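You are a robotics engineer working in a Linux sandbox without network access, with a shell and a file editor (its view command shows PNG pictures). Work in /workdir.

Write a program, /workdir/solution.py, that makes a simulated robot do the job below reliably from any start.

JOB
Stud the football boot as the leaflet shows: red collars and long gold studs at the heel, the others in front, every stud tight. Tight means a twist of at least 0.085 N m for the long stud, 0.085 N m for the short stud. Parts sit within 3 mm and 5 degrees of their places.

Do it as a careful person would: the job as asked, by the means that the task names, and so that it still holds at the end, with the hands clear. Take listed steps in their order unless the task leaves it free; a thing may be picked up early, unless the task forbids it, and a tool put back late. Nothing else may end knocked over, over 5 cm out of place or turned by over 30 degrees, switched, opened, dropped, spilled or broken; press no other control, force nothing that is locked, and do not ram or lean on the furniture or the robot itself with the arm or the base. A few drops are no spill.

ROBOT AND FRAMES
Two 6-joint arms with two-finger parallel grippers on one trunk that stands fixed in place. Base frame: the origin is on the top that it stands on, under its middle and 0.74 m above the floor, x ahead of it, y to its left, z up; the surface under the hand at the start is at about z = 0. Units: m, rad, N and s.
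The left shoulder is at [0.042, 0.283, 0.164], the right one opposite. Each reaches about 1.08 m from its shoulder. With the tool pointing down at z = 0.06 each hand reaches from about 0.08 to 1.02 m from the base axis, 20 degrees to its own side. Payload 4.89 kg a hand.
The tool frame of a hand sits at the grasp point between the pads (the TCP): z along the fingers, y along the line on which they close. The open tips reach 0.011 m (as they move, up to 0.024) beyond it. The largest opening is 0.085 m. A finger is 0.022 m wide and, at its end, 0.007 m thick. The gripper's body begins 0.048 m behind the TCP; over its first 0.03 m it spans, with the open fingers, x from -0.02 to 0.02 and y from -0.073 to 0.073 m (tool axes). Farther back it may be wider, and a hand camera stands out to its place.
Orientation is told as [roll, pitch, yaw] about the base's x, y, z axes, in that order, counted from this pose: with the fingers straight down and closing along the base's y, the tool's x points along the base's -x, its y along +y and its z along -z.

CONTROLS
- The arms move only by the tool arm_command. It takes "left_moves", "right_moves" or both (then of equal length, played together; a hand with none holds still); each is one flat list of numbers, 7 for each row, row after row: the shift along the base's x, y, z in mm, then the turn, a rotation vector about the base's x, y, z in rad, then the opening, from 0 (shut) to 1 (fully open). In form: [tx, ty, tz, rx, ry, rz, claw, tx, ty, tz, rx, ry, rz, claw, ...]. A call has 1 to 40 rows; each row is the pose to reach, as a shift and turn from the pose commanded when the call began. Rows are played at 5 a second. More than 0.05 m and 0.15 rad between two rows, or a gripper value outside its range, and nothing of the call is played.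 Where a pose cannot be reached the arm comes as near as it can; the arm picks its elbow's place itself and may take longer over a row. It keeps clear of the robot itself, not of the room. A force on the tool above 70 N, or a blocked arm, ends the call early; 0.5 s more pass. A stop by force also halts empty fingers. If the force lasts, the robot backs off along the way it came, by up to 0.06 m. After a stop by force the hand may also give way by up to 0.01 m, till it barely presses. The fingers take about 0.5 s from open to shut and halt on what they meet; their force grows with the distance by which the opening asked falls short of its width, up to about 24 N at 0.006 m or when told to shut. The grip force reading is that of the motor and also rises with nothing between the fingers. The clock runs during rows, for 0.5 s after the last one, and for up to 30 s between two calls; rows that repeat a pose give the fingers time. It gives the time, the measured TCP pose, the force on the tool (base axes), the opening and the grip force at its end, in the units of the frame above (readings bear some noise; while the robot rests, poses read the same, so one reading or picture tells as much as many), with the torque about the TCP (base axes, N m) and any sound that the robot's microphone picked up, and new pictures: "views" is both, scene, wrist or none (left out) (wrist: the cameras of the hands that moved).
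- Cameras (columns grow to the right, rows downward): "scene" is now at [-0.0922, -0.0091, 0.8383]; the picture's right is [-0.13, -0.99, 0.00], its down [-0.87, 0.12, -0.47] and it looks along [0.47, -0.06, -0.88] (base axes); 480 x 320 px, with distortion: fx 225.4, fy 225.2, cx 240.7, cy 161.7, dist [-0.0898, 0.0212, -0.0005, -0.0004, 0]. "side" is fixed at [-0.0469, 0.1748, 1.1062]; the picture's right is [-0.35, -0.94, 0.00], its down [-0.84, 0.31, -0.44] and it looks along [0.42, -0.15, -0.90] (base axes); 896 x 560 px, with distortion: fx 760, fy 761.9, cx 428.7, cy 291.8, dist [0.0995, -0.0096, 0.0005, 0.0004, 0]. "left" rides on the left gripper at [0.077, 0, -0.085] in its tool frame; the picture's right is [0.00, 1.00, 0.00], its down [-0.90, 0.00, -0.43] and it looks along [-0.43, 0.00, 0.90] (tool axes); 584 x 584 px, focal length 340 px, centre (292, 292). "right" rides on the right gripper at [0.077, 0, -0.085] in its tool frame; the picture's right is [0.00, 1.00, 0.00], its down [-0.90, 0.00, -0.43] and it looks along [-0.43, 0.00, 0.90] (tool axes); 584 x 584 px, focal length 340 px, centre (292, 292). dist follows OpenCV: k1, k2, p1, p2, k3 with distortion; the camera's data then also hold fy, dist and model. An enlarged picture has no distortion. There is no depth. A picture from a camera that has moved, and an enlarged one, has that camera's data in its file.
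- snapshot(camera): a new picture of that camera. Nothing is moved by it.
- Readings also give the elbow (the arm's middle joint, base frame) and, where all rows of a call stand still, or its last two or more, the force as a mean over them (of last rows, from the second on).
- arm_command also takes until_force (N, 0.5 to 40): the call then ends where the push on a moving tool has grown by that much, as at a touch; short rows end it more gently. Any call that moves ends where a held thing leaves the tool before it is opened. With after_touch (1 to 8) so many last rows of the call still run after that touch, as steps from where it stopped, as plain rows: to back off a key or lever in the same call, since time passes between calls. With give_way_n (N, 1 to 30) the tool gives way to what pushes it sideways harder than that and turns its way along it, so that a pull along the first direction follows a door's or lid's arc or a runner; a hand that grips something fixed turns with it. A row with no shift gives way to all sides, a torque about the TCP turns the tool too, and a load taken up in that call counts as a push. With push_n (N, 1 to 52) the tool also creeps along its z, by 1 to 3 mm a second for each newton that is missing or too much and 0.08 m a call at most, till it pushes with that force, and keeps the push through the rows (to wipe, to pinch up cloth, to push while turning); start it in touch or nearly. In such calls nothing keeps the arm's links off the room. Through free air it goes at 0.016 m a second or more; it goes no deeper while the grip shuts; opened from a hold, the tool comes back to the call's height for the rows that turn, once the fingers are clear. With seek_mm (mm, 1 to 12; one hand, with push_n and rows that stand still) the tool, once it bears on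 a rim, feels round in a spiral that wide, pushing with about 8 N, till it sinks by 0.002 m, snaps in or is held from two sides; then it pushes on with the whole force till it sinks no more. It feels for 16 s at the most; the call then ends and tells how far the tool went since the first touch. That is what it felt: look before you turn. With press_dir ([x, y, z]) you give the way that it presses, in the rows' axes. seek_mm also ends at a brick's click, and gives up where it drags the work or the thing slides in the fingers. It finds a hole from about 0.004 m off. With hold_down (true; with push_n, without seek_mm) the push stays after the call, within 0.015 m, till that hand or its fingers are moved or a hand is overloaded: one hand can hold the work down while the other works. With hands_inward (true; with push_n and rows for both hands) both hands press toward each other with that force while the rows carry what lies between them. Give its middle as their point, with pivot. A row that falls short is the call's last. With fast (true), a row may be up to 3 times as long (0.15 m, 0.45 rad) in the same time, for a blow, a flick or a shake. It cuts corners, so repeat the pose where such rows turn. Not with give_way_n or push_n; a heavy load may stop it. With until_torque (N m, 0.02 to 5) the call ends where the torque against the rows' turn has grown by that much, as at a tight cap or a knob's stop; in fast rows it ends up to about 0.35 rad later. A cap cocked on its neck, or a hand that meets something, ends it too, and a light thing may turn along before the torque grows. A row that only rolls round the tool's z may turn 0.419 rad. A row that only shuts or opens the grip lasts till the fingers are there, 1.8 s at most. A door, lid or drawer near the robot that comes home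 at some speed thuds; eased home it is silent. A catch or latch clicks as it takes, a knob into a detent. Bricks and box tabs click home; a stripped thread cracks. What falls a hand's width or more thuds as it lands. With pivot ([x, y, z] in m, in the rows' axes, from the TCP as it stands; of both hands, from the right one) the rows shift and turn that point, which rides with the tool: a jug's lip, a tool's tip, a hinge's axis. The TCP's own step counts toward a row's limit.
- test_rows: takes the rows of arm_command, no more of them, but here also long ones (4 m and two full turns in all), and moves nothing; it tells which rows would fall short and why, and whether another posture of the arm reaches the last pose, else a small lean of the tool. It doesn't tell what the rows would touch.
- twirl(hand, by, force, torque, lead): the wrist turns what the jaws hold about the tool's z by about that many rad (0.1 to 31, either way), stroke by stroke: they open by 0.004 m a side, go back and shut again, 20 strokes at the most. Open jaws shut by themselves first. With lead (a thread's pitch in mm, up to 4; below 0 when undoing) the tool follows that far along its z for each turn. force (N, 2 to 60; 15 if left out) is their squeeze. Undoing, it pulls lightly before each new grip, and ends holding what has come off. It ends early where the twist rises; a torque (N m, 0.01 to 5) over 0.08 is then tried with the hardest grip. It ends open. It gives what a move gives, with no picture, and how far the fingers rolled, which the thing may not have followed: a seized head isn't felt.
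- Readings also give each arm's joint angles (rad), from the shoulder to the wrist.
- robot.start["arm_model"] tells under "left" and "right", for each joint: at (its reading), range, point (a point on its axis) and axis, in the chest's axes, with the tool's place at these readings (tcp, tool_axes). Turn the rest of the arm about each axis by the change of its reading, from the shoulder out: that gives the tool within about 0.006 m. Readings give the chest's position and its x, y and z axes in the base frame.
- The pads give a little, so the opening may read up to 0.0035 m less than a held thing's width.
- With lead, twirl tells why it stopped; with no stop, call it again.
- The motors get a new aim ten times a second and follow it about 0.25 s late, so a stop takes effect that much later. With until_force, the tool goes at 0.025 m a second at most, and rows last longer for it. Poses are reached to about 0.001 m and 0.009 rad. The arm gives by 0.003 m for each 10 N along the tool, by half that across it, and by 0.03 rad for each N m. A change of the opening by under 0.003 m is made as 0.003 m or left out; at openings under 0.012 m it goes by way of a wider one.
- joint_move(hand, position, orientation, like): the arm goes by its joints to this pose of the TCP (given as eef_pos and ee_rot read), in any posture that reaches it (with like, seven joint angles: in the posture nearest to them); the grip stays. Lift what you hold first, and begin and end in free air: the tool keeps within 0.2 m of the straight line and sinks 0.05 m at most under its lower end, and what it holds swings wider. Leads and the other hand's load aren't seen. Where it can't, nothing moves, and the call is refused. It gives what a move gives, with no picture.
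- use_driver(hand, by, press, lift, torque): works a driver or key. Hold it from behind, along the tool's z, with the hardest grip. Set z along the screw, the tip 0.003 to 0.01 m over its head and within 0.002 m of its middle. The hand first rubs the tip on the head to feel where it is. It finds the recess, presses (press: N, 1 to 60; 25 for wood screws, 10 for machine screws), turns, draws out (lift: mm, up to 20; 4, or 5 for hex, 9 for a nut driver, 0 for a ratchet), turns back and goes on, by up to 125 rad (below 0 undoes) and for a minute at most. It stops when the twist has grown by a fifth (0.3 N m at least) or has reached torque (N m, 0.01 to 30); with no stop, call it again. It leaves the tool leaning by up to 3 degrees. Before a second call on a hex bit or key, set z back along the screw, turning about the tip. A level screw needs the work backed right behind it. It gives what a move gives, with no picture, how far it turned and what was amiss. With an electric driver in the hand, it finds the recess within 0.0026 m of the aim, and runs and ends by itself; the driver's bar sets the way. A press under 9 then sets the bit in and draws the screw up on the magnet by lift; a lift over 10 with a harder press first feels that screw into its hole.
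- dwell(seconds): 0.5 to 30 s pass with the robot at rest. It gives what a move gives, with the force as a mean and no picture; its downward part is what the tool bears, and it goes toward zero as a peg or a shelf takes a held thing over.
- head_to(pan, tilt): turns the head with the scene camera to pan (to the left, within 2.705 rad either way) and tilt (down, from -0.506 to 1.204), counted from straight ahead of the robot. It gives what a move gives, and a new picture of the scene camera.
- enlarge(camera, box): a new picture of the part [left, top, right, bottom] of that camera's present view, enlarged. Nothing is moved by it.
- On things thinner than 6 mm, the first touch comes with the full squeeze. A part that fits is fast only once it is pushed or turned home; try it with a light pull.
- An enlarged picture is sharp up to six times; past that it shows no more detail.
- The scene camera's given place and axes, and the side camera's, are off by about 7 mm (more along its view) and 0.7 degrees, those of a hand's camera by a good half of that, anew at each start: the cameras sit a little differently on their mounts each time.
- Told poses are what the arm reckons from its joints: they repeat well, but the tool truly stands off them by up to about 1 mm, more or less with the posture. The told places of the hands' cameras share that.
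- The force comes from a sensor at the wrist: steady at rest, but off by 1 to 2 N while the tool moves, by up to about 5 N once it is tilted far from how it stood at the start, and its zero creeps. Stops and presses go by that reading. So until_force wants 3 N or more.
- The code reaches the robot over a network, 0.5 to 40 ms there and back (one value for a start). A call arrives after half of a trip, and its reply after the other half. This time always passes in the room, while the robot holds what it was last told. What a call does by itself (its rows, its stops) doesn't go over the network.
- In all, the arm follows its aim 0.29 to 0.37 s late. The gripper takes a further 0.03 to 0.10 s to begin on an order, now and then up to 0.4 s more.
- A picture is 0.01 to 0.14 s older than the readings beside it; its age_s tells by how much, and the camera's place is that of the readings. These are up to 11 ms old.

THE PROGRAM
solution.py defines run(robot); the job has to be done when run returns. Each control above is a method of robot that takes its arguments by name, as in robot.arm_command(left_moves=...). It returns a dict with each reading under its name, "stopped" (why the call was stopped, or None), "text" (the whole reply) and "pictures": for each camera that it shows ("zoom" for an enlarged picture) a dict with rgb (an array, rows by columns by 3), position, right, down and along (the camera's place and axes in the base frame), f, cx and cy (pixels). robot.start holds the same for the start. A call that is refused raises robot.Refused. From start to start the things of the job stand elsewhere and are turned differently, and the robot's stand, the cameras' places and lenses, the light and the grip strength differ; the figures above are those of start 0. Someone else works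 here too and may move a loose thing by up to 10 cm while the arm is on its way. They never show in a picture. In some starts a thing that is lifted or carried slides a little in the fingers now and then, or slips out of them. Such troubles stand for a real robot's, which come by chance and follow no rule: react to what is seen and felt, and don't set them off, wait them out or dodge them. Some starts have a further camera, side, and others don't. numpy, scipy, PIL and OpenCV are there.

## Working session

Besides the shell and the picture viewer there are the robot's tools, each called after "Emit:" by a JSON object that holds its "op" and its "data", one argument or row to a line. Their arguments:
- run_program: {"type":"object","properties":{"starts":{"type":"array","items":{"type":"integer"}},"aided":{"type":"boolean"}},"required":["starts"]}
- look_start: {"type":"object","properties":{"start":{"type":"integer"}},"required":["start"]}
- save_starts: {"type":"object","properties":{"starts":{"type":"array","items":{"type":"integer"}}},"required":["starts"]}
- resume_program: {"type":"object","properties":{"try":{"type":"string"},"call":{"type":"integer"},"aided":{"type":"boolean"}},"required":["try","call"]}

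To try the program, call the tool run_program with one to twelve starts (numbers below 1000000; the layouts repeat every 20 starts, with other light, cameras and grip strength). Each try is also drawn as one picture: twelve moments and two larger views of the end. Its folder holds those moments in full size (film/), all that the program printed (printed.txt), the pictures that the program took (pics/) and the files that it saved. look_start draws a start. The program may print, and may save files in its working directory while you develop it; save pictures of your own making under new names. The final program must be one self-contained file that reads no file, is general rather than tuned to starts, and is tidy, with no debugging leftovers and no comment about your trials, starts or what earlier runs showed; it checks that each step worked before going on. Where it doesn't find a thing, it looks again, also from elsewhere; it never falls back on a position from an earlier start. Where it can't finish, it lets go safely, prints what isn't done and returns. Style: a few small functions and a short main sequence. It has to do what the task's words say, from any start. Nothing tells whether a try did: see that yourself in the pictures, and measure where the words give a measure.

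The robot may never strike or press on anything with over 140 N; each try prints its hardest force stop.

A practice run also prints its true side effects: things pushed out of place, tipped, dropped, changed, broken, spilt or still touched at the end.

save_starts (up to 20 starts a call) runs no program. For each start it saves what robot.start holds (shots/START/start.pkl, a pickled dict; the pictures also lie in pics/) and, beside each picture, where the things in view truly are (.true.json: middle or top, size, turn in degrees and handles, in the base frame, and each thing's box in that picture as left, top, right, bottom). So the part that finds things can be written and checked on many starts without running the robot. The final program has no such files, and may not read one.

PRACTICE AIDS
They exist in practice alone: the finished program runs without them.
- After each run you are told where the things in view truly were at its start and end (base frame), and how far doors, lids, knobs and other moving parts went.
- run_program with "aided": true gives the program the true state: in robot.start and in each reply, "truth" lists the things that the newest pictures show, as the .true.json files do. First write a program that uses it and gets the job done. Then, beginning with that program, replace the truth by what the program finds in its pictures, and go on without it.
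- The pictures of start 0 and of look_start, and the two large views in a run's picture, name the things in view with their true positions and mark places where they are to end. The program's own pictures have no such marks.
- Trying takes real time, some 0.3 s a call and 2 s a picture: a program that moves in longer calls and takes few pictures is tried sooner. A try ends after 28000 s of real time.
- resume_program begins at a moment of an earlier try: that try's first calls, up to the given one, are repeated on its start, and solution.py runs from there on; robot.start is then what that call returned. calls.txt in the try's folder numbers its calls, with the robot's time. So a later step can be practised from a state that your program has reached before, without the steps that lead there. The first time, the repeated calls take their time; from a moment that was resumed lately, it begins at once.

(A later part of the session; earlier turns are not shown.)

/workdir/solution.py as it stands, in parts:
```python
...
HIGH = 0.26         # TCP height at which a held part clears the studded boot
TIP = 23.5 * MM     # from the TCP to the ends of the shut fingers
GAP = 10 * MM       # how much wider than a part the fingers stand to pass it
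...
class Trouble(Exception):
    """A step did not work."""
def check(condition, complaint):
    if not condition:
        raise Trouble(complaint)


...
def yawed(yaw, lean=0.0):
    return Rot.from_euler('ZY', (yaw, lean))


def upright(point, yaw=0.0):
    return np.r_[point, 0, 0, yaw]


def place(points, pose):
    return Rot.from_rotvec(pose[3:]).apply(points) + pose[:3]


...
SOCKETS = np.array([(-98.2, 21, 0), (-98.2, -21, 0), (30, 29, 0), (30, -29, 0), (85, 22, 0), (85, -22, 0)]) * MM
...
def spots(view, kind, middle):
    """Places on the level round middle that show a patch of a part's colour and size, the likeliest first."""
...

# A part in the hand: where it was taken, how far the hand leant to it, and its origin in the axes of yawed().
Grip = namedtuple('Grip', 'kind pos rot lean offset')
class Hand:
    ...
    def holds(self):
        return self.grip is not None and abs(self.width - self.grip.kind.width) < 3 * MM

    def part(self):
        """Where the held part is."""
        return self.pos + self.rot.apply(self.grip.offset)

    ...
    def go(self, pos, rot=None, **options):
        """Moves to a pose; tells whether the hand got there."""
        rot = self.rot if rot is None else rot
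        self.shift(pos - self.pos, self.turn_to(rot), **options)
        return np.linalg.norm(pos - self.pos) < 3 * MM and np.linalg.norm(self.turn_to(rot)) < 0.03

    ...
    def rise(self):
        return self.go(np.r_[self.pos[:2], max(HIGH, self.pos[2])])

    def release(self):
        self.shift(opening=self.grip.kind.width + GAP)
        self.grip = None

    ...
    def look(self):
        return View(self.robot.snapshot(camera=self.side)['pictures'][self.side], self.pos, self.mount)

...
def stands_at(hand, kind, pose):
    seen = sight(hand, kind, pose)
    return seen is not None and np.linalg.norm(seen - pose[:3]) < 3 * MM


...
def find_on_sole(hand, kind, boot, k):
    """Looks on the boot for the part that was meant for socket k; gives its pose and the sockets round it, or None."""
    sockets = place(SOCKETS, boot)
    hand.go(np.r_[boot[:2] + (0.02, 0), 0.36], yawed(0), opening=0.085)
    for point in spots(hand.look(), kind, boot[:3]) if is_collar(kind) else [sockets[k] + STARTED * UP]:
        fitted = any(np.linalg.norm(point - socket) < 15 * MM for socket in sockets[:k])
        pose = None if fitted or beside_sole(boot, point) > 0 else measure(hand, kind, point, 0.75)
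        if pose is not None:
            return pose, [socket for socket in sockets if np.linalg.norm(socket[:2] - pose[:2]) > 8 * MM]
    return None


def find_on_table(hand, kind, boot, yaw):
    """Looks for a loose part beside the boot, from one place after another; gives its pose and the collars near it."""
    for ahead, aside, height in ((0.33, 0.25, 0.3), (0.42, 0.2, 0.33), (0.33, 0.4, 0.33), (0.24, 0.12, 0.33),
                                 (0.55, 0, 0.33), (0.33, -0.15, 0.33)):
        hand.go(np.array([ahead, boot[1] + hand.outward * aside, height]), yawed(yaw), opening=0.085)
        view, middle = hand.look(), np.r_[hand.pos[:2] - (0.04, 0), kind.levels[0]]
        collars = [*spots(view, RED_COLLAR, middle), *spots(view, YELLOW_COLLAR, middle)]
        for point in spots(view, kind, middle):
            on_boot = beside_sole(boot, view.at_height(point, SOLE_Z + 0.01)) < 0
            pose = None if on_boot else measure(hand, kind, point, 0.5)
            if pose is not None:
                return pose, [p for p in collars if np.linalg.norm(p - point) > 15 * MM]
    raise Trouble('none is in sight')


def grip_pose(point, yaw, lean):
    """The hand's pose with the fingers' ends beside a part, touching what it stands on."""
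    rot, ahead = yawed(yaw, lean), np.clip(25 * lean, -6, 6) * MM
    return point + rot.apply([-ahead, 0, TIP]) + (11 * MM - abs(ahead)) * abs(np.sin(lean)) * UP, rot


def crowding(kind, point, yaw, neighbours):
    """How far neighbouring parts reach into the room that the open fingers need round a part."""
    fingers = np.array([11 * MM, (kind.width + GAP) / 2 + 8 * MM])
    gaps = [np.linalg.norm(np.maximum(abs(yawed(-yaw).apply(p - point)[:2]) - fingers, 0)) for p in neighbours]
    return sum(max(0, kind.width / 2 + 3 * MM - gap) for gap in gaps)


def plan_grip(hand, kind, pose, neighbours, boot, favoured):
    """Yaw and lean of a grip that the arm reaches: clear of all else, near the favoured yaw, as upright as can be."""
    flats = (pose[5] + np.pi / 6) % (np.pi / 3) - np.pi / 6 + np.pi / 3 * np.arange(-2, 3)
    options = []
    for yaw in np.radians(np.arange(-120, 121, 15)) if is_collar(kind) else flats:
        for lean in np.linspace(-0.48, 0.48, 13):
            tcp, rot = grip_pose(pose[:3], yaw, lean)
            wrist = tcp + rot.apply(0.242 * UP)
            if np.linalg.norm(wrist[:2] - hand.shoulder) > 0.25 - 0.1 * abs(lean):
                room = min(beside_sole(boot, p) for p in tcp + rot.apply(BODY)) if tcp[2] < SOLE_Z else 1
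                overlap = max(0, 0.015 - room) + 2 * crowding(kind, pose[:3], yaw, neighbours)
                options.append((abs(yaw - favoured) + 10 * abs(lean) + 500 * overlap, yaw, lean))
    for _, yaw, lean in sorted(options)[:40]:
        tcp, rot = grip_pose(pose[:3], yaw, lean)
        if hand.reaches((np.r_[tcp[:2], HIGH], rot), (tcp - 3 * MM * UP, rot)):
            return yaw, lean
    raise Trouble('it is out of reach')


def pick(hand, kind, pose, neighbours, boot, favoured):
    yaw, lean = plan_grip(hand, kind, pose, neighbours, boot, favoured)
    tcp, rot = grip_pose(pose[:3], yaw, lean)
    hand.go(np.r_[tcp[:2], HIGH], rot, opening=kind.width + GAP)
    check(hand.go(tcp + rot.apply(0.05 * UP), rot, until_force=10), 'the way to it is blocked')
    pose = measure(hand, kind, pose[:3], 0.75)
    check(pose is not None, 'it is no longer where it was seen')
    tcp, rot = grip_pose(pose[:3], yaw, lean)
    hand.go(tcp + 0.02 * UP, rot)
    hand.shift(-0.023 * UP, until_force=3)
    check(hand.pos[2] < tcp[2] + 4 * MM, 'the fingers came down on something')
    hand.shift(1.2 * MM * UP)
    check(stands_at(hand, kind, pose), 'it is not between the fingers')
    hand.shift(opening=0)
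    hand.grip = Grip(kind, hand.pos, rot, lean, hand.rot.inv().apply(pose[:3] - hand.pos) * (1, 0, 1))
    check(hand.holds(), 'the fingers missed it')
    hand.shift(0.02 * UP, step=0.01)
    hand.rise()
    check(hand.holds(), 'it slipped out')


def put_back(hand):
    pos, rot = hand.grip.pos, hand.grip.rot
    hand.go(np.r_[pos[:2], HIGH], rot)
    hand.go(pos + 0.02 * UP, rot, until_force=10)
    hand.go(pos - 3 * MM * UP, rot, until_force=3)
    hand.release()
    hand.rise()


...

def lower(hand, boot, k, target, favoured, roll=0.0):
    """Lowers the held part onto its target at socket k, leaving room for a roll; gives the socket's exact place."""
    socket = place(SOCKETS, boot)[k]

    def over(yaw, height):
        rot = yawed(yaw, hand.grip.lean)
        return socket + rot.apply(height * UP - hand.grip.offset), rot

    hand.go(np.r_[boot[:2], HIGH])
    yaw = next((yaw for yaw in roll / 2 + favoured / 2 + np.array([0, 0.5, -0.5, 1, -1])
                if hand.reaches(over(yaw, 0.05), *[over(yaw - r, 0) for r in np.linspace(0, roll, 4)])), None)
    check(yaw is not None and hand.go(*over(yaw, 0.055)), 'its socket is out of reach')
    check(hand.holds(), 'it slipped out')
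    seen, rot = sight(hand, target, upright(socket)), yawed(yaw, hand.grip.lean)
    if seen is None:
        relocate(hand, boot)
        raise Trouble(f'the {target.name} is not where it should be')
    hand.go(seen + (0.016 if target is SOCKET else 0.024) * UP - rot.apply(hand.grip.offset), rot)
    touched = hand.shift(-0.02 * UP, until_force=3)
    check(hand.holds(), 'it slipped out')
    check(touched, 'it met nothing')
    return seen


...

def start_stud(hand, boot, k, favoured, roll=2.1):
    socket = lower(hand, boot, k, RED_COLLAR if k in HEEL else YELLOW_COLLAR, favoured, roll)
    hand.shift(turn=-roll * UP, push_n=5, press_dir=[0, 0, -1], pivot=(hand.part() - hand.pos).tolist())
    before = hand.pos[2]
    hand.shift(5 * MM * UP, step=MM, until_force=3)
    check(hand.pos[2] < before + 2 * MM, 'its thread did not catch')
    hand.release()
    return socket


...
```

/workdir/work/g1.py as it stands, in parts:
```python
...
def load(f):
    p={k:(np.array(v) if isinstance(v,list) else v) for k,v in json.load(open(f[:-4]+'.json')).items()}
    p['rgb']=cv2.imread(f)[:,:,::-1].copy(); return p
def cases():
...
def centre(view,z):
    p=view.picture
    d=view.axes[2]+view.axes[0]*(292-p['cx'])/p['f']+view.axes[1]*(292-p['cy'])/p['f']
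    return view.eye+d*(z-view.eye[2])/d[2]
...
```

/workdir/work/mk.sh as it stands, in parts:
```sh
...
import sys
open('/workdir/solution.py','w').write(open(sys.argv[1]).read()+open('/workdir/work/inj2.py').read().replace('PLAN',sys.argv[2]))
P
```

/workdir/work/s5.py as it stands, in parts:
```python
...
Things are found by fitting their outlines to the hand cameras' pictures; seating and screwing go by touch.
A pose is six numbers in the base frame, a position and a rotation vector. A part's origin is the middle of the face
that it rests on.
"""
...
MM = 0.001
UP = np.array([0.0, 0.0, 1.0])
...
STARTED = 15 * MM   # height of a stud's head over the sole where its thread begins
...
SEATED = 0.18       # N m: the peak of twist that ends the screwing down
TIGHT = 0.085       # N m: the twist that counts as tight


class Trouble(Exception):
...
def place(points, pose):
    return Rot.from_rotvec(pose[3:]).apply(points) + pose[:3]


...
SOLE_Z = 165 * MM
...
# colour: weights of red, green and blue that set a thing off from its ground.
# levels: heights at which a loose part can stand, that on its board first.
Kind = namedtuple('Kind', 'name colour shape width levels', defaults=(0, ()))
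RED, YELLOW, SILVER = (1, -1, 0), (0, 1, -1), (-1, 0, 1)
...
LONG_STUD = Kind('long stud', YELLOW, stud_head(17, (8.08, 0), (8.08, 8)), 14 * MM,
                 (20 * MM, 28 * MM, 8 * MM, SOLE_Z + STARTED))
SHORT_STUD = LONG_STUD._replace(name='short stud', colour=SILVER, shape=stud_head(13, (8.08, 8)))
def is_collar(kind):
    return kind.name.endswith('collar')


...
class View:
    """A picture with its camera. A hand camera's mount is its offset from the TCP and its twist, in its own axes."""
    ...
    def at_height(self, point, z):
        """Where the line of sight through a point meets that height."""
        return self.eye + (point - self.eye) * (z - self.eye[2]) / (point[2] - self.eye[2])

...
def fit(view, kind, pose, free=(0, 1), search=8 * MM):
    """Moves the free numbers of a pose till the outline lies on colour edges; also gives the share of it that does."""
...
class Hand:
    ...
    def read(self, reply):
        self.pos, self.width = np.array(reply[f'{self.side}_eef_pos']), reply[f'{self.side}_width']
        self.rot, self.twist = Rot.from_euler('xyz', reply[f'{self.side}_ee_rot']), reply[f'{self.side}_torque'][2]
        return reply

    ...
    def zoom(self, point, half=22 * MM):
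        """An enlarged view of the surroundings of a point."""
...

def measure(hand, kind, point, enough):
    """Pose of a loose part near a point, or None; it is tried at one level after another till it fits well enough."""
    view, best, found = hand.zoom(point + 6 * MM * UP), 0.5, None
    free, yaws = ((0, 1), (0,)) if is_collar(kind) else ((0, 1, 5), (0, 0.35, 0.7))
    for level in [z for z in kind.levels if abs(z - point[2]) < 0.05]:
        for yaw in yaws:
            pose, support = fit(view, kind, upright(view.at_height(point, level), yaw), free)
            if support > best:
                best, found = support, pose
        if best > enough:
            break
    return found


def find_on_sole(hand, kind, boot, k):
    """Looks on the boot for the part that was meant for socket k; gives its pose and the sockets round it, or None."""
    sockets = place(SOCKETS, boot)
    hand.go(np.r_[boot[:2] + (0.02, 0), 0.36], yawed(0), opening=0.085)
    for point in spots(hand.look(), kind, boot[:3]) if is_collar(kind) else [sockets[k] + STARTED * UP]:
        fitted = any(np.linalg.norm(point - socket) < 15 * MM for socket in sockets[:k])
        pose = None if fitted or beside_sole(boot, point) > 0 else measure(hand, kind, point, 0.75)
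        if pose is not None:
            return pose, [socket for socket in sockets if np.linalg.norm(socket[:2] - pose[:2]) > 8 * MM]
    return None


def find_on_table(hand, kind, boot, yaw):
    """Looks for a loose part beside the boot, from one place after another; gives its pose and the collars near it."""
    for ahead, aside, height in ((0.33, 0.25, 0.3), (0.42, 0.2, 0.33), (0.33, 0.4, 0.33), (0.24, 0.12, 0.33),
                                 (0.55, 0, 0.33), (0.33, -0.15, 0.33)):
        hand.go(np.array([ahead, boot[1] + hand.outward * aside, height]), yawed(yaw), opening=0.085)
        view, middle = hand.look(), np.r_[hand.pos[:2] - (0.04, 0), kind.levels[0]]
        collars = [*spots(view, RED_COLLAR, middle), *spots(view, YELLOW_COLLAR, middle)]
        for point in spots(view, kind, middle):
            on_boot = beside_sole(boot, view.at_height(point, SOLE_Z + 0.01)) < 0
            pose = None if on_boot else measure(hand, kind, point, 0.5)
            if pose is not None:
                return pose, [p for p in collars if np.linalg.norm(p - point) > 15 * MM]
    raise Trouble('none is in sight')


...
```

View /workdir/work/a.png

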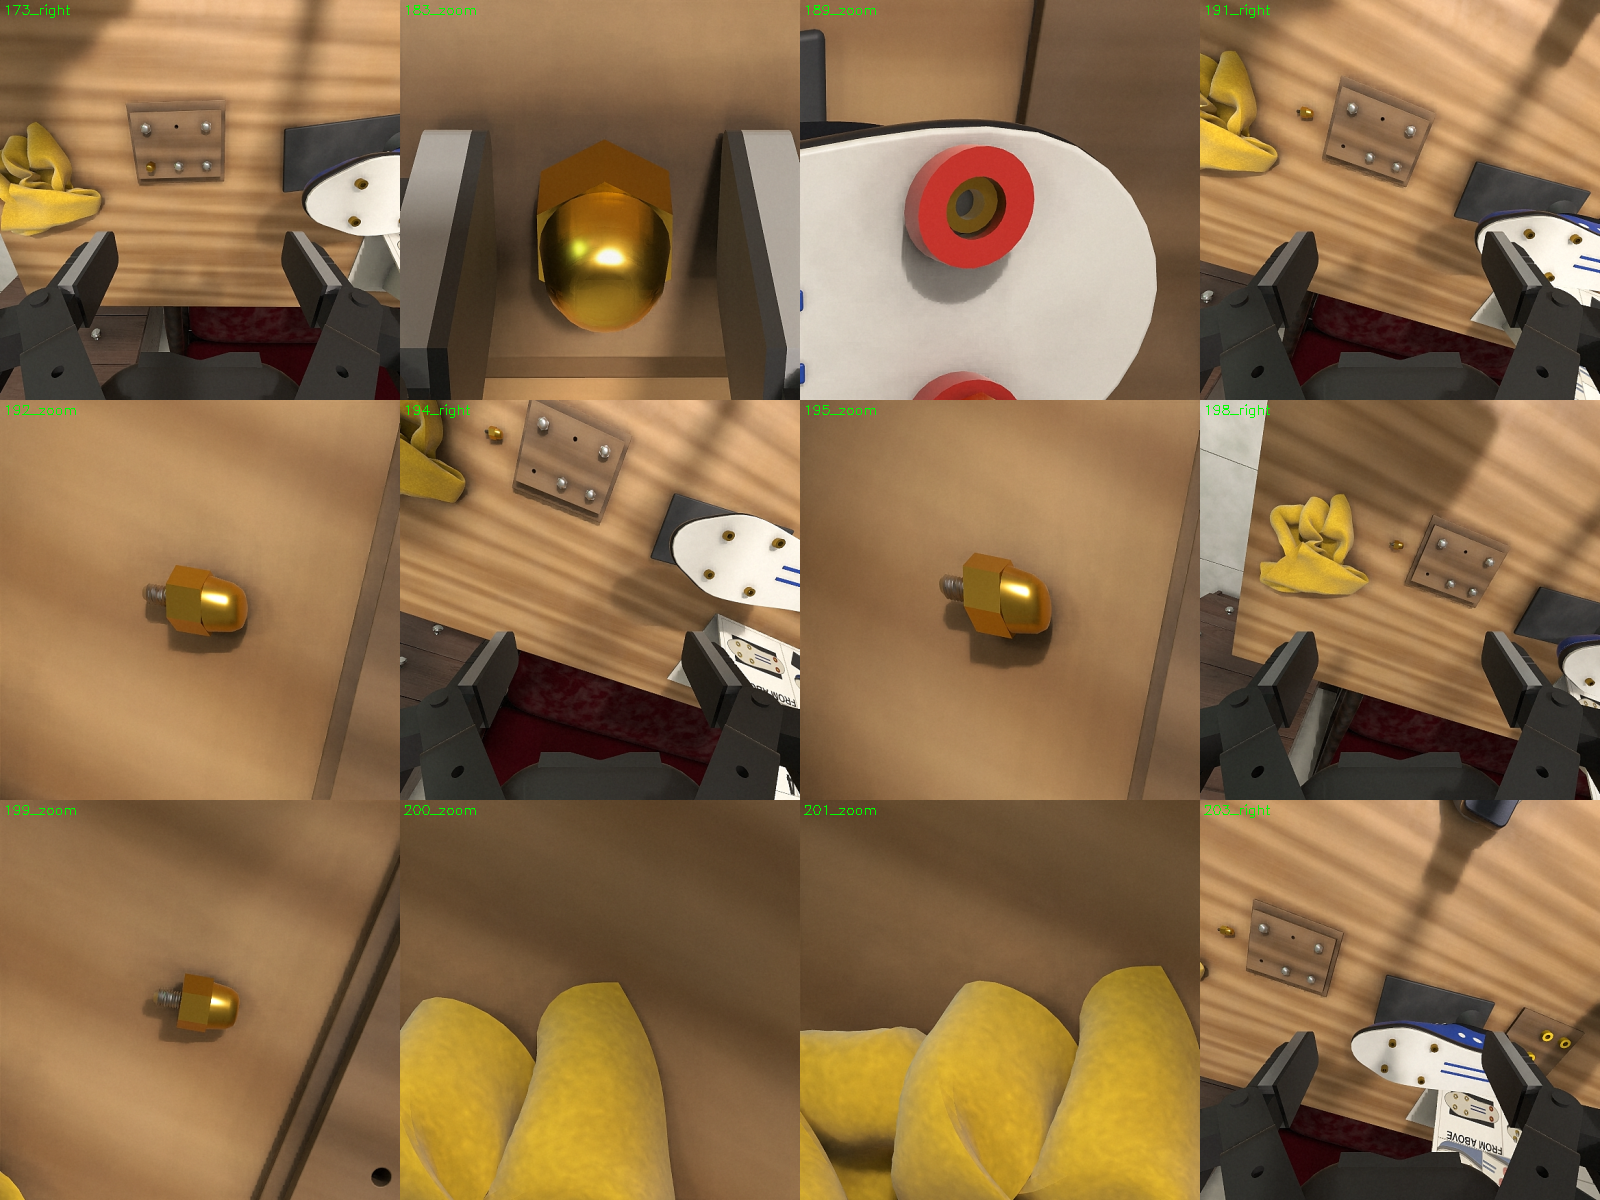

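```bash
cd /workdir; cat runs/035_start81301/pics/192_zoom.json; echo; cat work/g5.py | head -50; python3 - <<'P'
import pickle
s=pickle.load(open('shots/1/start.pkl','rb')); print(s['arm_model']['right']['range'], s['arm_model']['right']['at'])
P
```

```text
{"position": [0.2591, -0.1864, 0.3849], "right": [-0.3837, 0.9234, 0.0053], "down": [0.8353, 0.3447, 0.4283], "along": [0.3937, 0.1688, -0.9036], "f": 2023.2, "cx": 1108.4, "cy": 1054.8, "age_s": 0.022}
import sys,pickle,collections; sys.path.insert(0,'/workdir/work')
import numpy as np, s1, s2
from g1 import *
def gain(g):
    g=np.array(g,float)
    def f(rgb):
        x=rgb*g
        x=x+0.5*np.maximum(x.max(-1,keepdims=True)-255,0)
        return np.clip(x,0,255).astype(np.uint8)
    return f
edits={'same':None,'x1.3':gain(1.3),'x0.6':gain(.6),'warm':gain((1.12,1,.85)),'cold':gain((.88,1,1.15))}
C=cases()
if sys.argv[1]=='spots':
  for name,ed in edits.items():
    for S in(s1,s2):
        miss=collections.Counter(); n=0
        for f,kind,role,ok in C:
            if role!='spots': continue
            p=load(f)
            if ed: p['rgb']=ed(p['rgb'])
            v=view(S,p,f,kind); k=getattr(S,kind)
            pts=list(S.spots(v,k,v.tcp-(0.04,0,0)))
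            # the part that was picked
            i=C.index((f,kind,role,ok)); z=C[i+1][0]; pz=load(z); t=centre(view(S,pz,z,kind),k.levels[0]+.006)
            n+=1
            if not any(np.linalg.norm((q-t)[:2])<.012 for q in pts): miss[kind]+=1
        print(name,S.__name__,n,dict(miss),flush=True)
else:
  for name,ed in list(edits.items())[1:]:
    bad=collections.Counter(); n=0
    for c in [c for c in C if c[3] and c[2]!='spots'][::3]:
        n+=1; s=evaluate(s2,*c[:3],ed)[1]
        if s<=.5: bad[c[1],c[2]]+=1
    print(name,n,dict(bad),flush=True)
[[-2.96706, 2.96706], [-1.65806, 1.95477], [0.0, 0.0], [0.03491, 2.86234], [-1.15192, 4.76475], [-2.96706, 2.96706], [-3.05433, 3.05433]] [0.34104, 0.18343, 0.0, 1.42646, 1.61007, 1.57115, 0.34121]
```

```bash
cd /workdir; cp work/s5.py work/s6.py; python3 - <<'P'
p='/workdir/work/s6.py'
s=open(p).read()
def rep(a,b,n=1):
    global s
    assert s.count(a)==n,(a,s.count(a))
    s=s.replace(a,b)
rep("""A pose is six numbers in the base frame, a position and a rotation vector. A part's origin is the middle of the face
that it rests on.""","""A pose is six numbers in the base frame: a position, then roll, pitch and yaw. A part's origin is the middle of the
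face that it stands on; a stud that lies on its side has a roll of a quarter turn.""")
rep("""TIGHT = 0.085       # N m: the twist that counts as tight
""","""TIGHT = 0.085       # N m: the twist that counts as tight
SLANT = -0.58       # lean of a hand that takes a lying stud, which it can then hold upright over the sole
""")
rep("""    return Rot.from_rotvec(pose[3:]).apply(points) + pose[:3]""","""    return Rot.from_euler('xyz', pose[3:]).apply(points) + pose[:3]""")
rep("""# levels: heights at which a loose part can stand, that on its board first.
Kind = namedtuple('Kind', 'name colour shape width levels', defaults=(0, ()))""",
"""# standing, lying: heights at which a loose part's origin can rest in that way, that on its board first.
Kind = namedtuple('Kind', 'name colour shape width standing lying', defaults=(0, (), ()))""")
rep("""                 (20 * MM, 28 * MM, 8 * MM, SOLE_Z + STARTED))""","""                 (20 * MM, 28 * MM, 8 * MM, SOLE_Z + STARTED), (27 * MM, 7 * MM, SOLE_Z + 7 * MM))""")
rep("""kind.levels[0]""","""kind.standing[0]""")
a=s.index("def measure("); b=s.index("def find_on_sole(")
s=s[:a]+'''def measure(hand, kind, point, enough):
    """Pose of a loose part near a point, or None; one way of resting after another is tried till it fits well enough."""
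    view, best, found = hand.zoom(point + 6 * MM * UP), 0.5, None
    free, yaws = ((0, 1), (0,)) if is_collar(kind) else ((0, 1, 5), (0, 0.35, 0.7))
    ways = [(z, 0, yaws) for z in kind.standing] + [(z, np.pi / 2, np.arange(10) * np.pi / 5) for z in kind.lying]
    for z, roll, yaws in [way for way in ways if abs(way[0] - point[2]) < 0.05]:
        for yaw in yaws:
            pose, support = fit(view, kind, np.r_[view.at_height(point, z), roll, 0, yaw], free)
            if support > best:
                best, found = support, pose
        if best > enough:
            break
    return found


'''+s[b:]
open(p,'w').write(s)
P
sed -n 1,60p work/g1.py
```

```text
import sys,glob,os,json,pickle; sys.path.insert(0,'/workdir/work')
import numpy as np, cv2
def load(f):
    p={k:(np.array(v) if isinstance(v,list) else v) for k,v in json.load(open(f[:-4]+'.json')).items()}
    p['rgb']=cv2.imread(f)[:,:,::-1].copy(); return p
def cases():
    out=[]
    order=['RED_COLLAR']*2+['LONG_STUD']*2+['YELLOW_COLLAR']*4+['SHORT_STUD']*4
    for d in sorted(glob.glob('/workdir/runs/02[56]_start*')):
        P=[f for f in sorted(glob.glob(d+'/pics/*.png')) if int(os.path.basename(f)[:3])>60]
        groups=[]
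        for f in P:
            if 'zoom' not in f: groups.append([f])
            else: groups[-1].append(f)
        i=0
        for g in groups:
            kind=order[i]; n=6 if 'COLLAR' in kind else 5
            full=len(g)==n
            if len(g)>n: full=True; g=g[:1]+g[-(n-1):]
            roles=['spots','far','near','down','target','seated']
            for r,f in zip(roles,g): out.append((f,kind,r,full))
            i+=full
        assert i==12,(d,i)
    return out
def centre(view,z):
    p=view.picture
    d=view.axes[2]+view.axes[0]*(292-p['cx'])/p['f']+view.axes[1]*(292-p['cy'])/p['f']
    return view.eye+d*(z-view.eye[2])/d[2]
M=pickle.load(open('/workdir/work/mounts.pkl','rb'))
def view(S,p,f,kind):
    m0,m=M[f.split('/pics')[0],'left' if 'COLLAR' in kind else 'right']
    return S.View(p,p['position']-m0@S.View(p).axes,m)
def evaluate(S,f,kind,role,edit=None):
    p=load(f)
    if edit: p['rgb']=edit(p['rgb'])
    k=getattr(S,kind); v=view(S,p,f,kind)
    if role in('far','near','down'):
        z=k.levels[0]; pt=centre(v,z+(0 if role=='down' else .006)); pt[2]=z
        if S.is_collar(k): return S.fit(v,k,S.upright(pt))
        return max((S.fit(v,k,S.upright(pt,y),(0,1,5)) for y in(0,.35,.7)),key=lambda r:r[1])
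    pt=centre(v,S.SOLE_Z)
    if role=='target': k={'LONG_STUD':S.RED_COLLAR,'SHORT_STUD':S.YELLOW_COLLAR}.get(kind,S.SOCKET)
    return S.fit(v,k,S.upright(pt))
if __name__=='__main__':
    import importlib
    S=importlib.import_module(sys.argv[1])
    C=[c for c in cases() if c[2]!='spots']
    R={c:evaluate(S,*c[:3]) for c in C}
    pickle.dump(R,open(f'/workdir/work/g_{sys.argv[1]}.pkl','wb'))
    for kind in('RED_COLLAR','YELLOW_COLLAR','LONG_STUD','SHORT_STUD'):
        for role in('far','near','down','target','seated'):
            L=sorted((R[c][1],c[0][19:].replace('/pics',''),c[3]) for c in C if c[1]==kind and c[2]==role)
            if L: print(kind,role,len(L),'med %.2f'%np.median([l[0] for l in L]),[(round(float(s),2),f[4:-9]+('' if ok else '*')) for s,f,ok in L[:6]])
```

```bash
cd /workdir; cat > work/h1.py <<'P'
import sys; sys.path.insert(0,'/workdir/work')
import numpy as np, s6 as S
from g1 import *
def both(v,k,pt):
    out=[]
    for zs,roll,yaws in((k.standing[:3],0,(0,.35,.7)),(k.lying[:2],np.pi/2,np.arange(10)*np.pi/5)):
        for z in zs:
            r=max((S.fit(v,k,np.r_[v.at_height(pt,z),roll,0,y],(0,1,5)) for y in yaws),key=lambda r:r[1])
            out.append(r)
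    return out
if __name__=='__main__':
  for n in(192,195,199,204,205,210,211,218,221,226):
    f=f'/workdir/runs/035_start81301/pics/{n}_zoom.png'; p=load(f); v=S.View(p)
    pt=centre(v,.026); pt[2]=.02
    R=both(v,S.LONG_STUD,pt); b=max(R,key=lambda r:r[1])
    print(n,[round(float(r[1]),2) for r in R],b[0][:3].round(4),np.degrees(b[0][3:]).round())
  C=[c for c in cases() if c[2] in('far','near') and 'STUD' in c[1]][::7]
  for f,kind,role,ok in C:
    p=load(f); v=view(S,p,f,kind); pt=centre(v,.026); pt[2]=.02
    print(kind,role,[round(float(r[1]),2) for r in both(v,getattr(S,kind),pt)])
P
time python3 work/h1.py
```

```text
192 [0.35, 0.36, 0.32, 0.42, 0.82] [ 0.3437 -0.3102  0.007 ] [ 90.   0. 193.]
195 [0.35, 0.33, 0.4, 0.4, 0.83] [ 0.344  -0.3102  0.007 ] [ 90.   0. 194.]
199 [0.29, 0.26, 0.4, 0.42, 0.78] [ 0.3433 -0.3108  0.007 ] [ 90.   0. 193.]
204 [0.24, 0.24, 0.22, 0.31, 0.29] [0.3579 0.1633 0.027 ] [ 90.   0. -16.]
205 [0.22, 0.21, 0.21, 0.33, 0.33] [0.3237 0.1924 0.027 ] [ 90.   0. 186.]
210 [0.21, 0.21, 0.21, 0.29, 0.28] [0.3593 0.1992 0.027 ] [ 90.   0. 188.]
211 [0.1, 0.07, 0.11, 0.26, 0.33] [0.3663 0.2935 0.007 ] [ 90.   0. 315.]
218 [0.44, 0.39, 0.46, 0.35, 0.29] [0.3262 0.2437 0.008 ] [ 0.  0. 18.]
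221 [0.39, 0.4, 0.28, 0.38, 0.85] [ 0.3436 -0.3065  0.007 ] [ 90.   0. 193.]
226 [0.35, 0.38, 0.31, 0.43, 0.86] [ 0.3438 -0.3062  0.007 ] [ 90.   0. 194.]
LONG_STUD far [0.96, 0.51, 0.76, 0.31, 0.28]
SHORT_STUD near [1.0, 0.35, 0.47, 0.46, 0.62]
LONG_STUD far [1.0, 0.54, 0.65, 0.36, 0.44]
SHORT_STUD near [1.0, 0.33, 0.51, 0.49, 0.51]
SHORT_STUD far [1.0, 1.0, 0.33, 0.39, 0.39]
SHORT_STUD near [1.0, 0.43, 0.43, 0.54, 0.44]
SHORT_STUD far [1.0, 0.96, 0.4, 0.39, 0.47]
LONG_STUD near [0.99, 0.38, 0.54, 0.4, 0.54]
SHORT_STUD far [1.0, 1.0, 0.33, 0.38, 0.4]
LONG_STUD near [0.97, 0.4, 0.53, 0.38, 0.57]
SHORT_STUD far [1.0, 0.99, 0.39, 0.42, 0.39]
SHORT_STUD near [1.0, 0.33, 0.5, 0.47, 0.49]
LONG_STUD far [0.99, 0.75, 0.57, 0.35, 0.42]
SHORT_STUD near [1.0, 0.5, 0.46, 0.47, 0.54]
LONG_STUD far [0.99, 0.57, 0.67, 0.33, 0.5]
SHORT_STUD near [1.0, 0.35, 0.49, 0.57, 0.5]
SHORT_STUD far [1.0, 0.86, 0.49, 0.42, 0.4]
SHORT_STUD near [1.0, 0.33, 0.46, 0.47, 0.51]
SHORT_STUD far [1.0, 1.0, 0.42, 0.42, 0.42]
LONG_STUD near [0.9, 0.44, 0.76, 0.31, 0.44]
SHORT_STUD far [1.0, 1.0, 0.39, 0.46, 0.46]
LONG_STUD near [0.99, 0.38, 0.57, 0.38, 0.56]
SHORT_STUD far [1.0, 0.9, 0.49, 0.43, 0.42]
SHORT_STUD near [1.0, 0.35, 0.44, 0.47, 0.56]
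LONG_STUD far [0.88, 0.62, 0.82, 0.33, 0.4]
SHORT_STUD near [1.0, 0.38, 0.46, 0.54, 0.44]
LONG_STUD far [1.0, 0.75, 0.49, 0.29, 0.28]
SHORT_STUD near [1.0, 0.33, 0.51, 0.49, 0.53]
SHORT_STUD far [1.0, 0.85, 0.53, 0.42, 0.4]
SHORT_STUD near [1.0, 0.46, 0.43, 0.47, 0.42]
SHORT_STUD far [1.0, 1.0, 0.39, 0.47, 0.4]
LONG_STUD near [0.97, 0.44, 0.54, 0.38, 0.51]
SHORT_STUD far [1.0, 0.96, 0.42, 0.43, 0.42]
LONG_STUD near [1.0, 0.44, 0.53, 0.4, 0.57]
SHORT_STUD far [1.0, 0.92, 0.49, 0.42, 0.46]
real	1m13.134s
user	1m9.835s
sys	0m3.256s
```

```bash
cd /workdir; python3 - <<'P'
p='/workdir/work/s6.py'
s=open(p).read()
def rep(a,b,n=1):
    global s
    assert s.count(a)==n,(a,s.count(a))
    s=s.replace(a,b)
rep('''def measure(hand, kind, point, enough):
    """Pose of a loose part near a point, or None; one way of resting after another is tried till it fits well enough."""''',
'''def measure(hand, kind, point):
    """Pose of a loose part near a point, or None; one way of resting after another is tried till it fits well."""''')
rep("if best > enough:","if best > 0.75:")
rep("measure(hand, kind, point, 0.75)","measure(hand, kind, point)")
rep("measure(hand, kind, point, 0.5)","measure(hand, kind, point)")
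rep("for point in spots(hand.look(), kind, boot[:3]) if is_collar(kind) else [sockets[k] + STARTED * UP]:",
    "for point in [*spots(hand.look(), kind, boot[:3]), sockets[k] + kind.standing[0] * UP]:")
rep('''def upright(point, yaw=0.0):
    return np.r_[point, 0, 0, yaw]
''','''def upright(point, yaw=0.0):
    return np.r_[point, 0, 0, yaw]


def lies(pose):
    return pose[3] != 0
''')
a=s.index("def grip_pose("); b=s.index("def crowding(")
s=s[:a]+'''def grip_pose(pose, yaw, lean):
    """The hand's pose with the fingers' ends beside a part, touching what it rests on."""
    foot = place([0, -7 * MM, 11 * MM], pose) if lies(pose) else pose[:3]
    rot, ahead = yawed(yaw, lean), np.clip(25 * lean, -6, 6) * MM
    return foot + rot.apply([-ahead, 0, TIP]) + (11 * MM - abs(ahead)) * abs(np.sin(lean)) * UP, rot


def grip_yaws(kind, pose):
    """The hand's yaws that suit a part: any for a collar, along a stud's flats, the camera over a lying one's head."""
    if is_collar(kind):
        return np.radians(np.arange(-120, 121, 15))
    if lies(pose):
        return [pose[5] + np.pi / 2]
    return (pose[5] + np.pi / 6) % (np.pi / 3) - np.pi / 6 + np.pi / 3 * np.arange(-2, 3)


'''+s[b:]
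rep('''    flats = (pose[5] + np.pi / 6) % (np.pi / 3) - np.pi / 6 + np.pi / 3 * np.arange(-2, 3)
    options = []
    for yaw in np.radians(np.arange(-120, 121, 15)) if is_collar(kind) else flats:
''','''    options = []
    for yaw in grip_yaws(kind, pose):
''')
a=s.index("def pick("); b=s.index("def put_back(")
s=s[:a]+'''def grasp(hand, kind, pose, yaw, lean):
    """Comes down beside a part till the fingers touch, shuts them and lifts it."""
    tcp, rot = grip_pose(pose, yaw, lean)
    hand.go(tcp + 0.02 * UP, rot)
    hand.shift(-0.023 * UP, until_force=3)
    check(hand.pos[2] < tcp[2] + 4 * MM, 'the fingers came down on something')
    hand.shift(1.2 * MM * UP)
    check(lies(pose) or stands_at(hand, kind, pose), 'it is not between the fingers')
    hand.shift(opening=0)
    hand.grip = Grip(kind, hand.pos, rot, lean + pose[3], hand.rot.inv().apply(pose[:3] - hand.pos) * (1, 0, 1))
    check(hand.holds(), 'the fingers missed it')
    hand.shift(0.02 * UP, step=0.01)
    hand.rise()
    check(hand.holds(), 'it slipped out')


def regrasp(hand, boot, lean):
    """Lays a stud that was taken lying on the sole, and takes it anew at a slant."""
    kind, pose = hand.grip.kind, np.r_[place([-0.03, 0, 7 * MM], boot), np.pi / 2, 0, 0.5]
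    yaw, = grip_yaws(kind, pose)
    rot = yawed(yaw, lean)
    hand.go(np.r_[pose[:2], HIGH], yawed(0, lean))
    hand.go(pose[:3] + 0.02 * UP - rot.apply(hand.grip.offset), rot)
    hand.shift(-0.023 * UP, until_force=3)
    hand.release()
    hand.shift(0.02 * UP)
    grasp(hand, kind, pose, yaw, SLANT)


def pick(hand, kind, pose, neighbours, boot, favoured):
    yaw, lean = plan_grip(hand, kind, pose, neighbours, boot, favoured)
    tcp, rot = grip_pose(pose, yaw, lean)
    hand.go(np.r_[tcp[:2], HIGH], rot, opening=kind.width + GAP)
    check(hand.go(tcp + rot.apply(0.05 * UP), rot, until_force=10), 'the way to it is blocked')
    seen = measure(hand, kind, pose[:3])
    check(seen is not None and lies(seen) == lies(pose), 'it is no longer where it was seen')
    grasp(hand, kind, seen, yaw, lean)
    if lies(pose):
        regrasp(hand, boot, lean)


'''+s[b:]
rep("grip_pose(pose[:3], yaw, lean)","grip_pose(pose, yaw, lean)",2)
rep("# A part in the hand: where it was taken, how far the hand leant to it, and its origin in the axes of yawed().",
    "# A part in the hand: where it was taken, the lean that holds it upright, and its origin in the axes of yawed().")
rep("def lower(hand, boot, k, target, favoured, roll=0.0):","def lower(hand, boot, k, target, favoured, roll=0.0):")
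rep("rot.apply(height * UP - hand.grip.offset), rot","rot.apply(height / np.cos(hand.grip.lean) * UP - hand.grip.offset), rot")
rep('''def start_stud(hand, boot, k, favoured, roll=2.1):
''','''def start_stud(hand, boot, k, favoured):
    favoured, roll = (-1.8, 1.2) if hand.grip.lean > 0.5 else (favoured, 2.1)   # a slanted wrist keeps to its side
''')
open(p,'w').write(s)
P
cat > work/inj3.py <<'P'


# ---- test harness: only some sockets, with drops ----
_lower, _seen, _shift = lower, {}, Hand.shift
JOB, DROPS = PLAN
def _truth(hand, names):
    r = hand.robot.snapshot(camera=hand.side)
    return sorted(([u for u in r['truth'] if u['name'].endswith(names)]), key=lambda u: np.linalg.norm((np.array(u['centre']) - hand.pos)[:2]))
def shift(h, *a, **k):
    r = _shift(h, *a, **k)
    if _seen.get('log'): print('     ', h.pos.round(4), h.rot.as_euler('ZYX').round(2), h.width, {x: y for x, y in k.items() if x != 'pivot'}, (r or '')[:90])
    return r
Hand.shift = shift
_tighten = tighten
def tighten(hand):
    _seen['log'] = 0
    ok = _tighten(hand); print('   tight', ok, _truth(hand, 'stud')[0]); return ok
def lower(hand, boot, k, target, favoured, roll=0.0):
    key = (hand.grip.kind.name, k)
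    if key in DROPS and key not in _seen:
        _seen[key] = 1
        how, a, h = DROPS[key]
        socket = place(SOCKETS, boot)[k]
        start = hand.part()
        if how == 'way': goal = start + (boot[:3] - start) * a
        else:
            hand.go(np.r_[boot[:2], HIGH]); goal = boot[:3] + (socket - boot[:3]) * a
        rot = yawed(0, hand.grip.lean)
        hand.go(np.r_[goal[:2], HIGH] - rot.apply(hand.grip.offset) * (1, 1, 0), rot)
        if h: hand.go(np.r_[goal[:2], SOLE_Z + h] - rot.apply(hand.grip.offset), rot)
        hand.shift(opening=0.04); hand.shift(); hand.shift(opening=0); hand.rise()
        T = _truth(hand, ('collar' if is_collar(hand.grip.kind) else 'stud'))
        print('DROP', key, DROPS[key], 'at', goal.round(3), [(t['name'], t['centre']) for t in T if t['name'] == key[0]])
        _seen['log'] = LOG
        raise Trouble('it slipped out')
    return _lower(hand, boot, k, target, favoured, roll)
_mount = mount
def mount(hand, kind, boot, k):
    ok = k not in JOB or _mount(hand, kind, boot, k)
    _seen['log'] = 0
    return ok
P
cat > work/mk3.sh <<'P'
#!/bin/bash
python3 - "$1" "$2" "${3:-0}" <<'Q'
import sys
open('/workdir/solution.py','w').write(open(sys.argv[1]).read()+open('/workdir/work/inj3.py').read().replace('PLAN',sys.argv[2]).replace('LOG',sys.argv[3]))
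Q
P
chmod +x work/mk3.sh; work/mk3.sh work/s6.py "(0,), {('long stud',0):('way',-0.1,0)}" 1; python3 -c "import solution"
```

```text
(no output)
```

Emit:
{"op": "run_program", "data": {
  "starts": [1,5],
  "aided": true
}}

```text
start 1: the program ran to its end; ended at 353 s after 235 calls; force stops 0; side effects: none; picture: runs/036_start1/film.png
truly, at the start (base frame, m): football boot middle [0.352, 0.093, 0.086], turned -82.0 degrees; red stud collar middle [0.348, 0.377, 0.014], turned -171.0 degrees; red stud collar middle [0.324, 0.275, 0.014], turned -49.0 degrees; yellow stud collar middle [0.305, 0.375, 0.014], turned -90.0 degrees; yellow stud collar middle [0.305, 0.33, 0.014], turned -90.0 degrees; yellow stud collar middle [0.365, 0.33, 0.014], turned -90.0 degrees; yellow stud collar middle [0.365, 0.285, 0.014], turned -90.0 degrees; long stud middle [0.309, -0.192, 0.025], turned -88.0 degrees; long stud middle [0.371, -0.235, 0.025], turned -88.0 degrees; short stud middle [0.308, -0.147, 0.023], turned -88.0 degrees; short stud middle [0.368, -0.145, 0.023], turned -88.0 degrees; short stud middle [0.369, -0.19, 0.023], turned -88.0 degrees; short stud middle [0.311, -0.237, 0.023], turned -88.0 degrees; boot leaflet middle [0.57, 0.38, 0.133], turned -91.0 degrees; stud board middle [0.339, -0.191, 0.01], turned -88.0 degrees; collar board middle [0.335, 0.33, 0.005], turned -90.0 degrees
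truly, at the end (base frame, m): football boot middle [0.352, 0.093, 0.086], turned -82.0 degrees; red stud collar middle [0.348, 0.377, 0.014], turned -171.0 degrees; red stud collar middle [0.359, 0.193, 0.17], turned -110.0 degrees; yellow stud collar middle [0.305, 0.375, 0.014], turned -90.0 degrees; yellow stud collar middle [0.305, 0.33, 0.014], turned -90.0 degrees; yellow stud collar middle [0.365, 0.33, 0.014], turned -90.0 degrees; yellow stud collar middle [0.365, 0.285, 0.014], turned -90.0 degrees; long stud middle [0.35, 0.12, 0.172], turned 29.0 degrees; long stud middle [0.371, -0.235, 0.025], turned -88.0 degrees; short stud middle [0.308, -0.147, 0.023], turned -88.0 degrees; short stud middle [0.368, -0.145, 0.023], turned -88.0 degrees; short stud middle [0.369, -0.19, 0.023], turned -88.0 degrees; short stud middle [0.311, -0.237, 0.023], turned -88.0 degrees
.58 -0.  ] 0.0241 {'opening': 0.024} 
      [0.3568 0.1057 0.2605] [ 2.07 -0.58 -0.  ] 0.0241 {} 
      [0.3716 0.0931 0.3598] [ 0. -0.  0.] 0.0853 {'opening': 0.085} 
      [0.352  0.1144 0.2599] [2.07 0.   0.  ] 0.0241 {'opening': 0.024} 
      [0.3519 0.1155 0.2385] [2.07 0.   0.  ] 0.0241 {'until_force': 10} 
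      [0.3518 0.1149 0.2087] [2.07 0.   0.  ] 0.0241 {} 
      [0.3516 0.115  0.1887] [2.07 0.   0.  ] 0.0241 {'until_force': 3} stopped in row 2 (right hand): the force on the tool changed by as much as was asked; the 
      [0.3517 0.1152 0.1898] [2.07 0.   0.  ] 0.0241 {} 
      [0.3517 0.1152 0.1897] [2.07 0.   0.  ] 0.0158 {'opening': 0} 
      [0.3517 0.1152 0.2096] [2.07 0.   0.  ] 0.0158 {'step': 0.01} 
      [0.3519 0.1153 0.2604] [2.07 0.   0.  ] 0.0158 {} 
      [0.3477 0.1226 0.2602] [ 0.  0. -0.] 0.0158 {} 
      [0.3532 0.1135 0.2094] [2.07 0.   0.  ] 0.0158 {} 
      [0.353  0.1135 0.1896] [2.07 0.   0.  ] 0.0158 {'until_force': 3} stopped in row 2 (right hand): the force on the tool changed by as much as was asked; the 
      [0.353  0.1135 0.1896] [2.07 0.   0.  ] 0.0245 {'opening': 0.024} 
      [0.3528 0.1132 0.2089] [2.07 0.   0.  ] 0.0245 {} 
      [0.357  0.1062 0.2119] [ 2.07 -0.58  0.  ] 0.0245 {} 
      [0.3571 0.1062 0.1909] [ 2.07 -0.58  0.  ] 0.0245 {'until_force': 3} stopped in row 2 (right hand): the force on the tool changed by as much as was asked; the 
      [0.3571 0.1062 0.1917] [ 2.07 -0.58  0.  ] 0.0245 {} 
      [0.3578 0.1057 0.194 ] [ 2.07 -0.58  0.  ] 0.0119 {'opening': 0} 
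      [0.3573 0.1065 0.2118] [ 2.07 -0.58  0.  ] 0.0115 {'step': 0.01} 
      [0.3572 0.1065 0.2599] [ 2.07 -0.58  0.  ] 0.0115 {} 
      [0.3523 0.0932 0.261 ] [ 2.07 -0.58  0.  ] 0.0115 {} 
long stud for socket 1: its socket is out of reach
      [0.3523 0.0933 0.2609] [ 2.07 -0.58  0.  ] 0.0115 {} 
      [0.3521 0.0934 0.2596] [ 2.07 -0.58  0.  ] 0.0115 {} 
long stud for socket 1: its socket is out of reach
      [0.3521 0.0934 0.2597] [ 2.07 -0.58  0.  ] 0.0115 {} 
      [0.3573 0.1052 0.2604] [ 2.07 -0.58  0.  ] 0.0115 {} 
      [0.358  0.1053 0.2141] [ 2.07 -0.58  0.  ] 0.0112 {'until_force': 10} 
      [0.3579 0.1052 0.195 ] [ 2.08 -0.58 -0.01] 0.0112 {'until_force': 3} stopped in row 2 (right hand): the force on the tool changed by as much as was asked; the 
      [0.3579 0.1052 0.195 ] [ 2.08 -0.58 -0.01] 0.0245 {'opening': 0.024} 
      [0.3578 0.1054 0.2609] [ 2.08 -0.58 -0.01] 0.0245 {} 
Not done: the long stud for socket 1.

start 5: the program ran to its end; ended at 366 s after 148 calls; force stops 0; side effects: none; picture: runs/036_start5/film.png
truly, at the start (base frame, m): football boot middle [0.208, 0.033, 0.086], turned -128.0 degrees; red stud collar middle [0.265, 0.325, 0.014], turned -90.0 degrees; red stud collar middle [0.205, 0.235, 0.014], turned -90.0 degrees; yellow stud collar middle [0.194, 0.344, 0.014], turned -47.0 degrees; yellow stud collar middle [0.205, 0.28, 0.014], turned -90.0 degrees; yellow stud collar middle [0.265, 0.28, 0.014], turned -90.0 degrees; yellow stud collar middle [0.263, 0.219, 0.014], turned -94.0 degrees; long stud middle [0.211, -0.238, 0.025], turned -90.0 degrees; long stud middle [0.271, -0.283, 0.025], turned -90.0 degrees; short stud middle [0.211, -0.193, 0.023], turned -90.0 degrees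; short stud middle [0.271, -0.193, 0.023], turned -90.0 degrees; short stud middle [0.271, -0.238, 0.023], turned -90.0 degrees; short stud middle [0.211, -0.283, 0.023], turned -90.0 degrees; boot leaflet middle [0.464, 0.374, 0.133], turned -90.0 degrees
truly, at the end (base frame, m): football boot middle [0.209, 0.033, 0.086], turned -128.0 degrees; red stud collar middle [0.285, 0.098, 0.169], turned -91.0 degrees; red stud collar middle [0.205, 0.235, 0.014], turned -90.0 degrees; yellow stud collar middle [0.194, 0.344, 0.014], turned -47.0 degrees; yellow stud collar middle [0.205, 0.28, 0.014], turned -90.0 degrees; yellow stud collar middle [0.265, 0.28, 0.014], turned -90.0 degrees; yellow stud collar middle [0.263, 0.219, 0.014], turned -94.0 degrees; long stud middle [0.208, -0.266, 0.033], turned -91.0 degrees; long stud middle [0.285, 0.098, 0.178], turned 46.0 degrees; short stud middle [0.211, -0.193, 0.023], turned -90.0 degrees; short stud middle [0.271, -0.193, 0.023], turned -90.0 degrees; short stud middle [0.271, -0.238, 0.023], turned -90.0 degrees; short stud middle [0.211, -0.283, 0.023], turned -90.0 degrees
DROP ('long stud', 0) ('way', -0.1, 0) at [ 0.211 -0.264  0.241] [('long stud', [0.208, -0.266, 0.033]), ('long stud', [0.271, -0.283, 0.025])]
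long stud for socket 1: it slipped out
      [ 0.2123 -0.2642  0.2601] [0.   0.08 0.  ] 0.0 {} 
      [0.229  0.0328 0.3597] [-0.    0.01 -0.  ] 0.0853 {'opening': 0.085} 
      [ 0.3297 -0.2165  0.3003] [ 0.4  -0.    0.01] 0.0853 {'opening': 0.085} 
      [ 0.2736 -0.2829  0.2594] [ 1.04 -0.   -0.01] 0.0236 {'opening': 0.024} 
      [ 0.2732 -0.283   0.0948] [ 1.03  0.   -0.  ] 0.0236 {'until_force': 10} 
      [ 0.2712 -0.2824  0.063 ] [ 1.04 -0.    0.01] 0.0236 {} 
      [ 0.2724 -0.2823  0.0439] [ 1.04 -0.    0.01] 0.0236 {'until_force': 3} stopped in row 2 (right hand): the force on the tool changed by as much as was asked; the 
      [ 0.272  -0.2822  0.0452] [ 1.04 -0.    0.01] 0.0236 {} 
      [ 0.2721 -0.2822  0.0452] [ 1.04 -0.    0.01] 0.014 {'opening': 0} 
      [ 0.2717 -0.2822  0.0647] [ 1.04 -0.    0.01] 0.014 {'step': 0.01} 
      [ 0.2714 -0.2822  0.2605] [ 1.04 -0.    0.01] 0.014 {} 
      [0.2093 0.0337 0.26  ] [ 1.04 -0.    0.01] 0.014 {} 
      [0.287  0.0982 0.2449] [ 1.45  0.   -0.  ] 0.014 {} 
      [0.2847 0.0993 0.2142] [1.46 0.   0.  ] 0.014 {} 
      [0.2853 0.0995 0.2035] [1.46 0.   0.  ] 0.014 {'until_force': 3} stopped in row 1 (right hand): the force on the tool changed by as much as was asked; the 
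      [0.2859 0.0976 0.203 ] [-0.64 -0.    0.01] 0.014 {'turn': array([-0. , -0. , -2.1]), 'push_n': 5, 'press_dir': [0, 0, -1]} 
      [0.2859 0.0976 0.2031] [-0.64 -0.    0.  ] 0.0136 {'step': 0.001, 'until_force': 3} stopped in row 4 (right hand): the force on the tool changed by as much as was asked; the 
      [0.2845 0.0975 0.2031] [-0.64 -0.    0.01] 0.0236 {'opening': 0.024} 
      [0.2845 0.0987 0.2032] [-0.64  0.01 -0.  ] 0.0236 {} 
      [0.2847 0.0983 0.2015] [-0.64  0.    0.  ] 0.0248 {} 
      [0.2848 0.0984 0.2004] [-0.64  0.    0.  ] 0.0248 {} 
   tight True {'name': 'long stud', 'centre': [0.285, 0.098, 0.178], 'size': [0.014, 0.016, 0.025], 'yaw': 46.0, 'tilt': 0, 'foot_top_z': [0.166, 0.191]}
```

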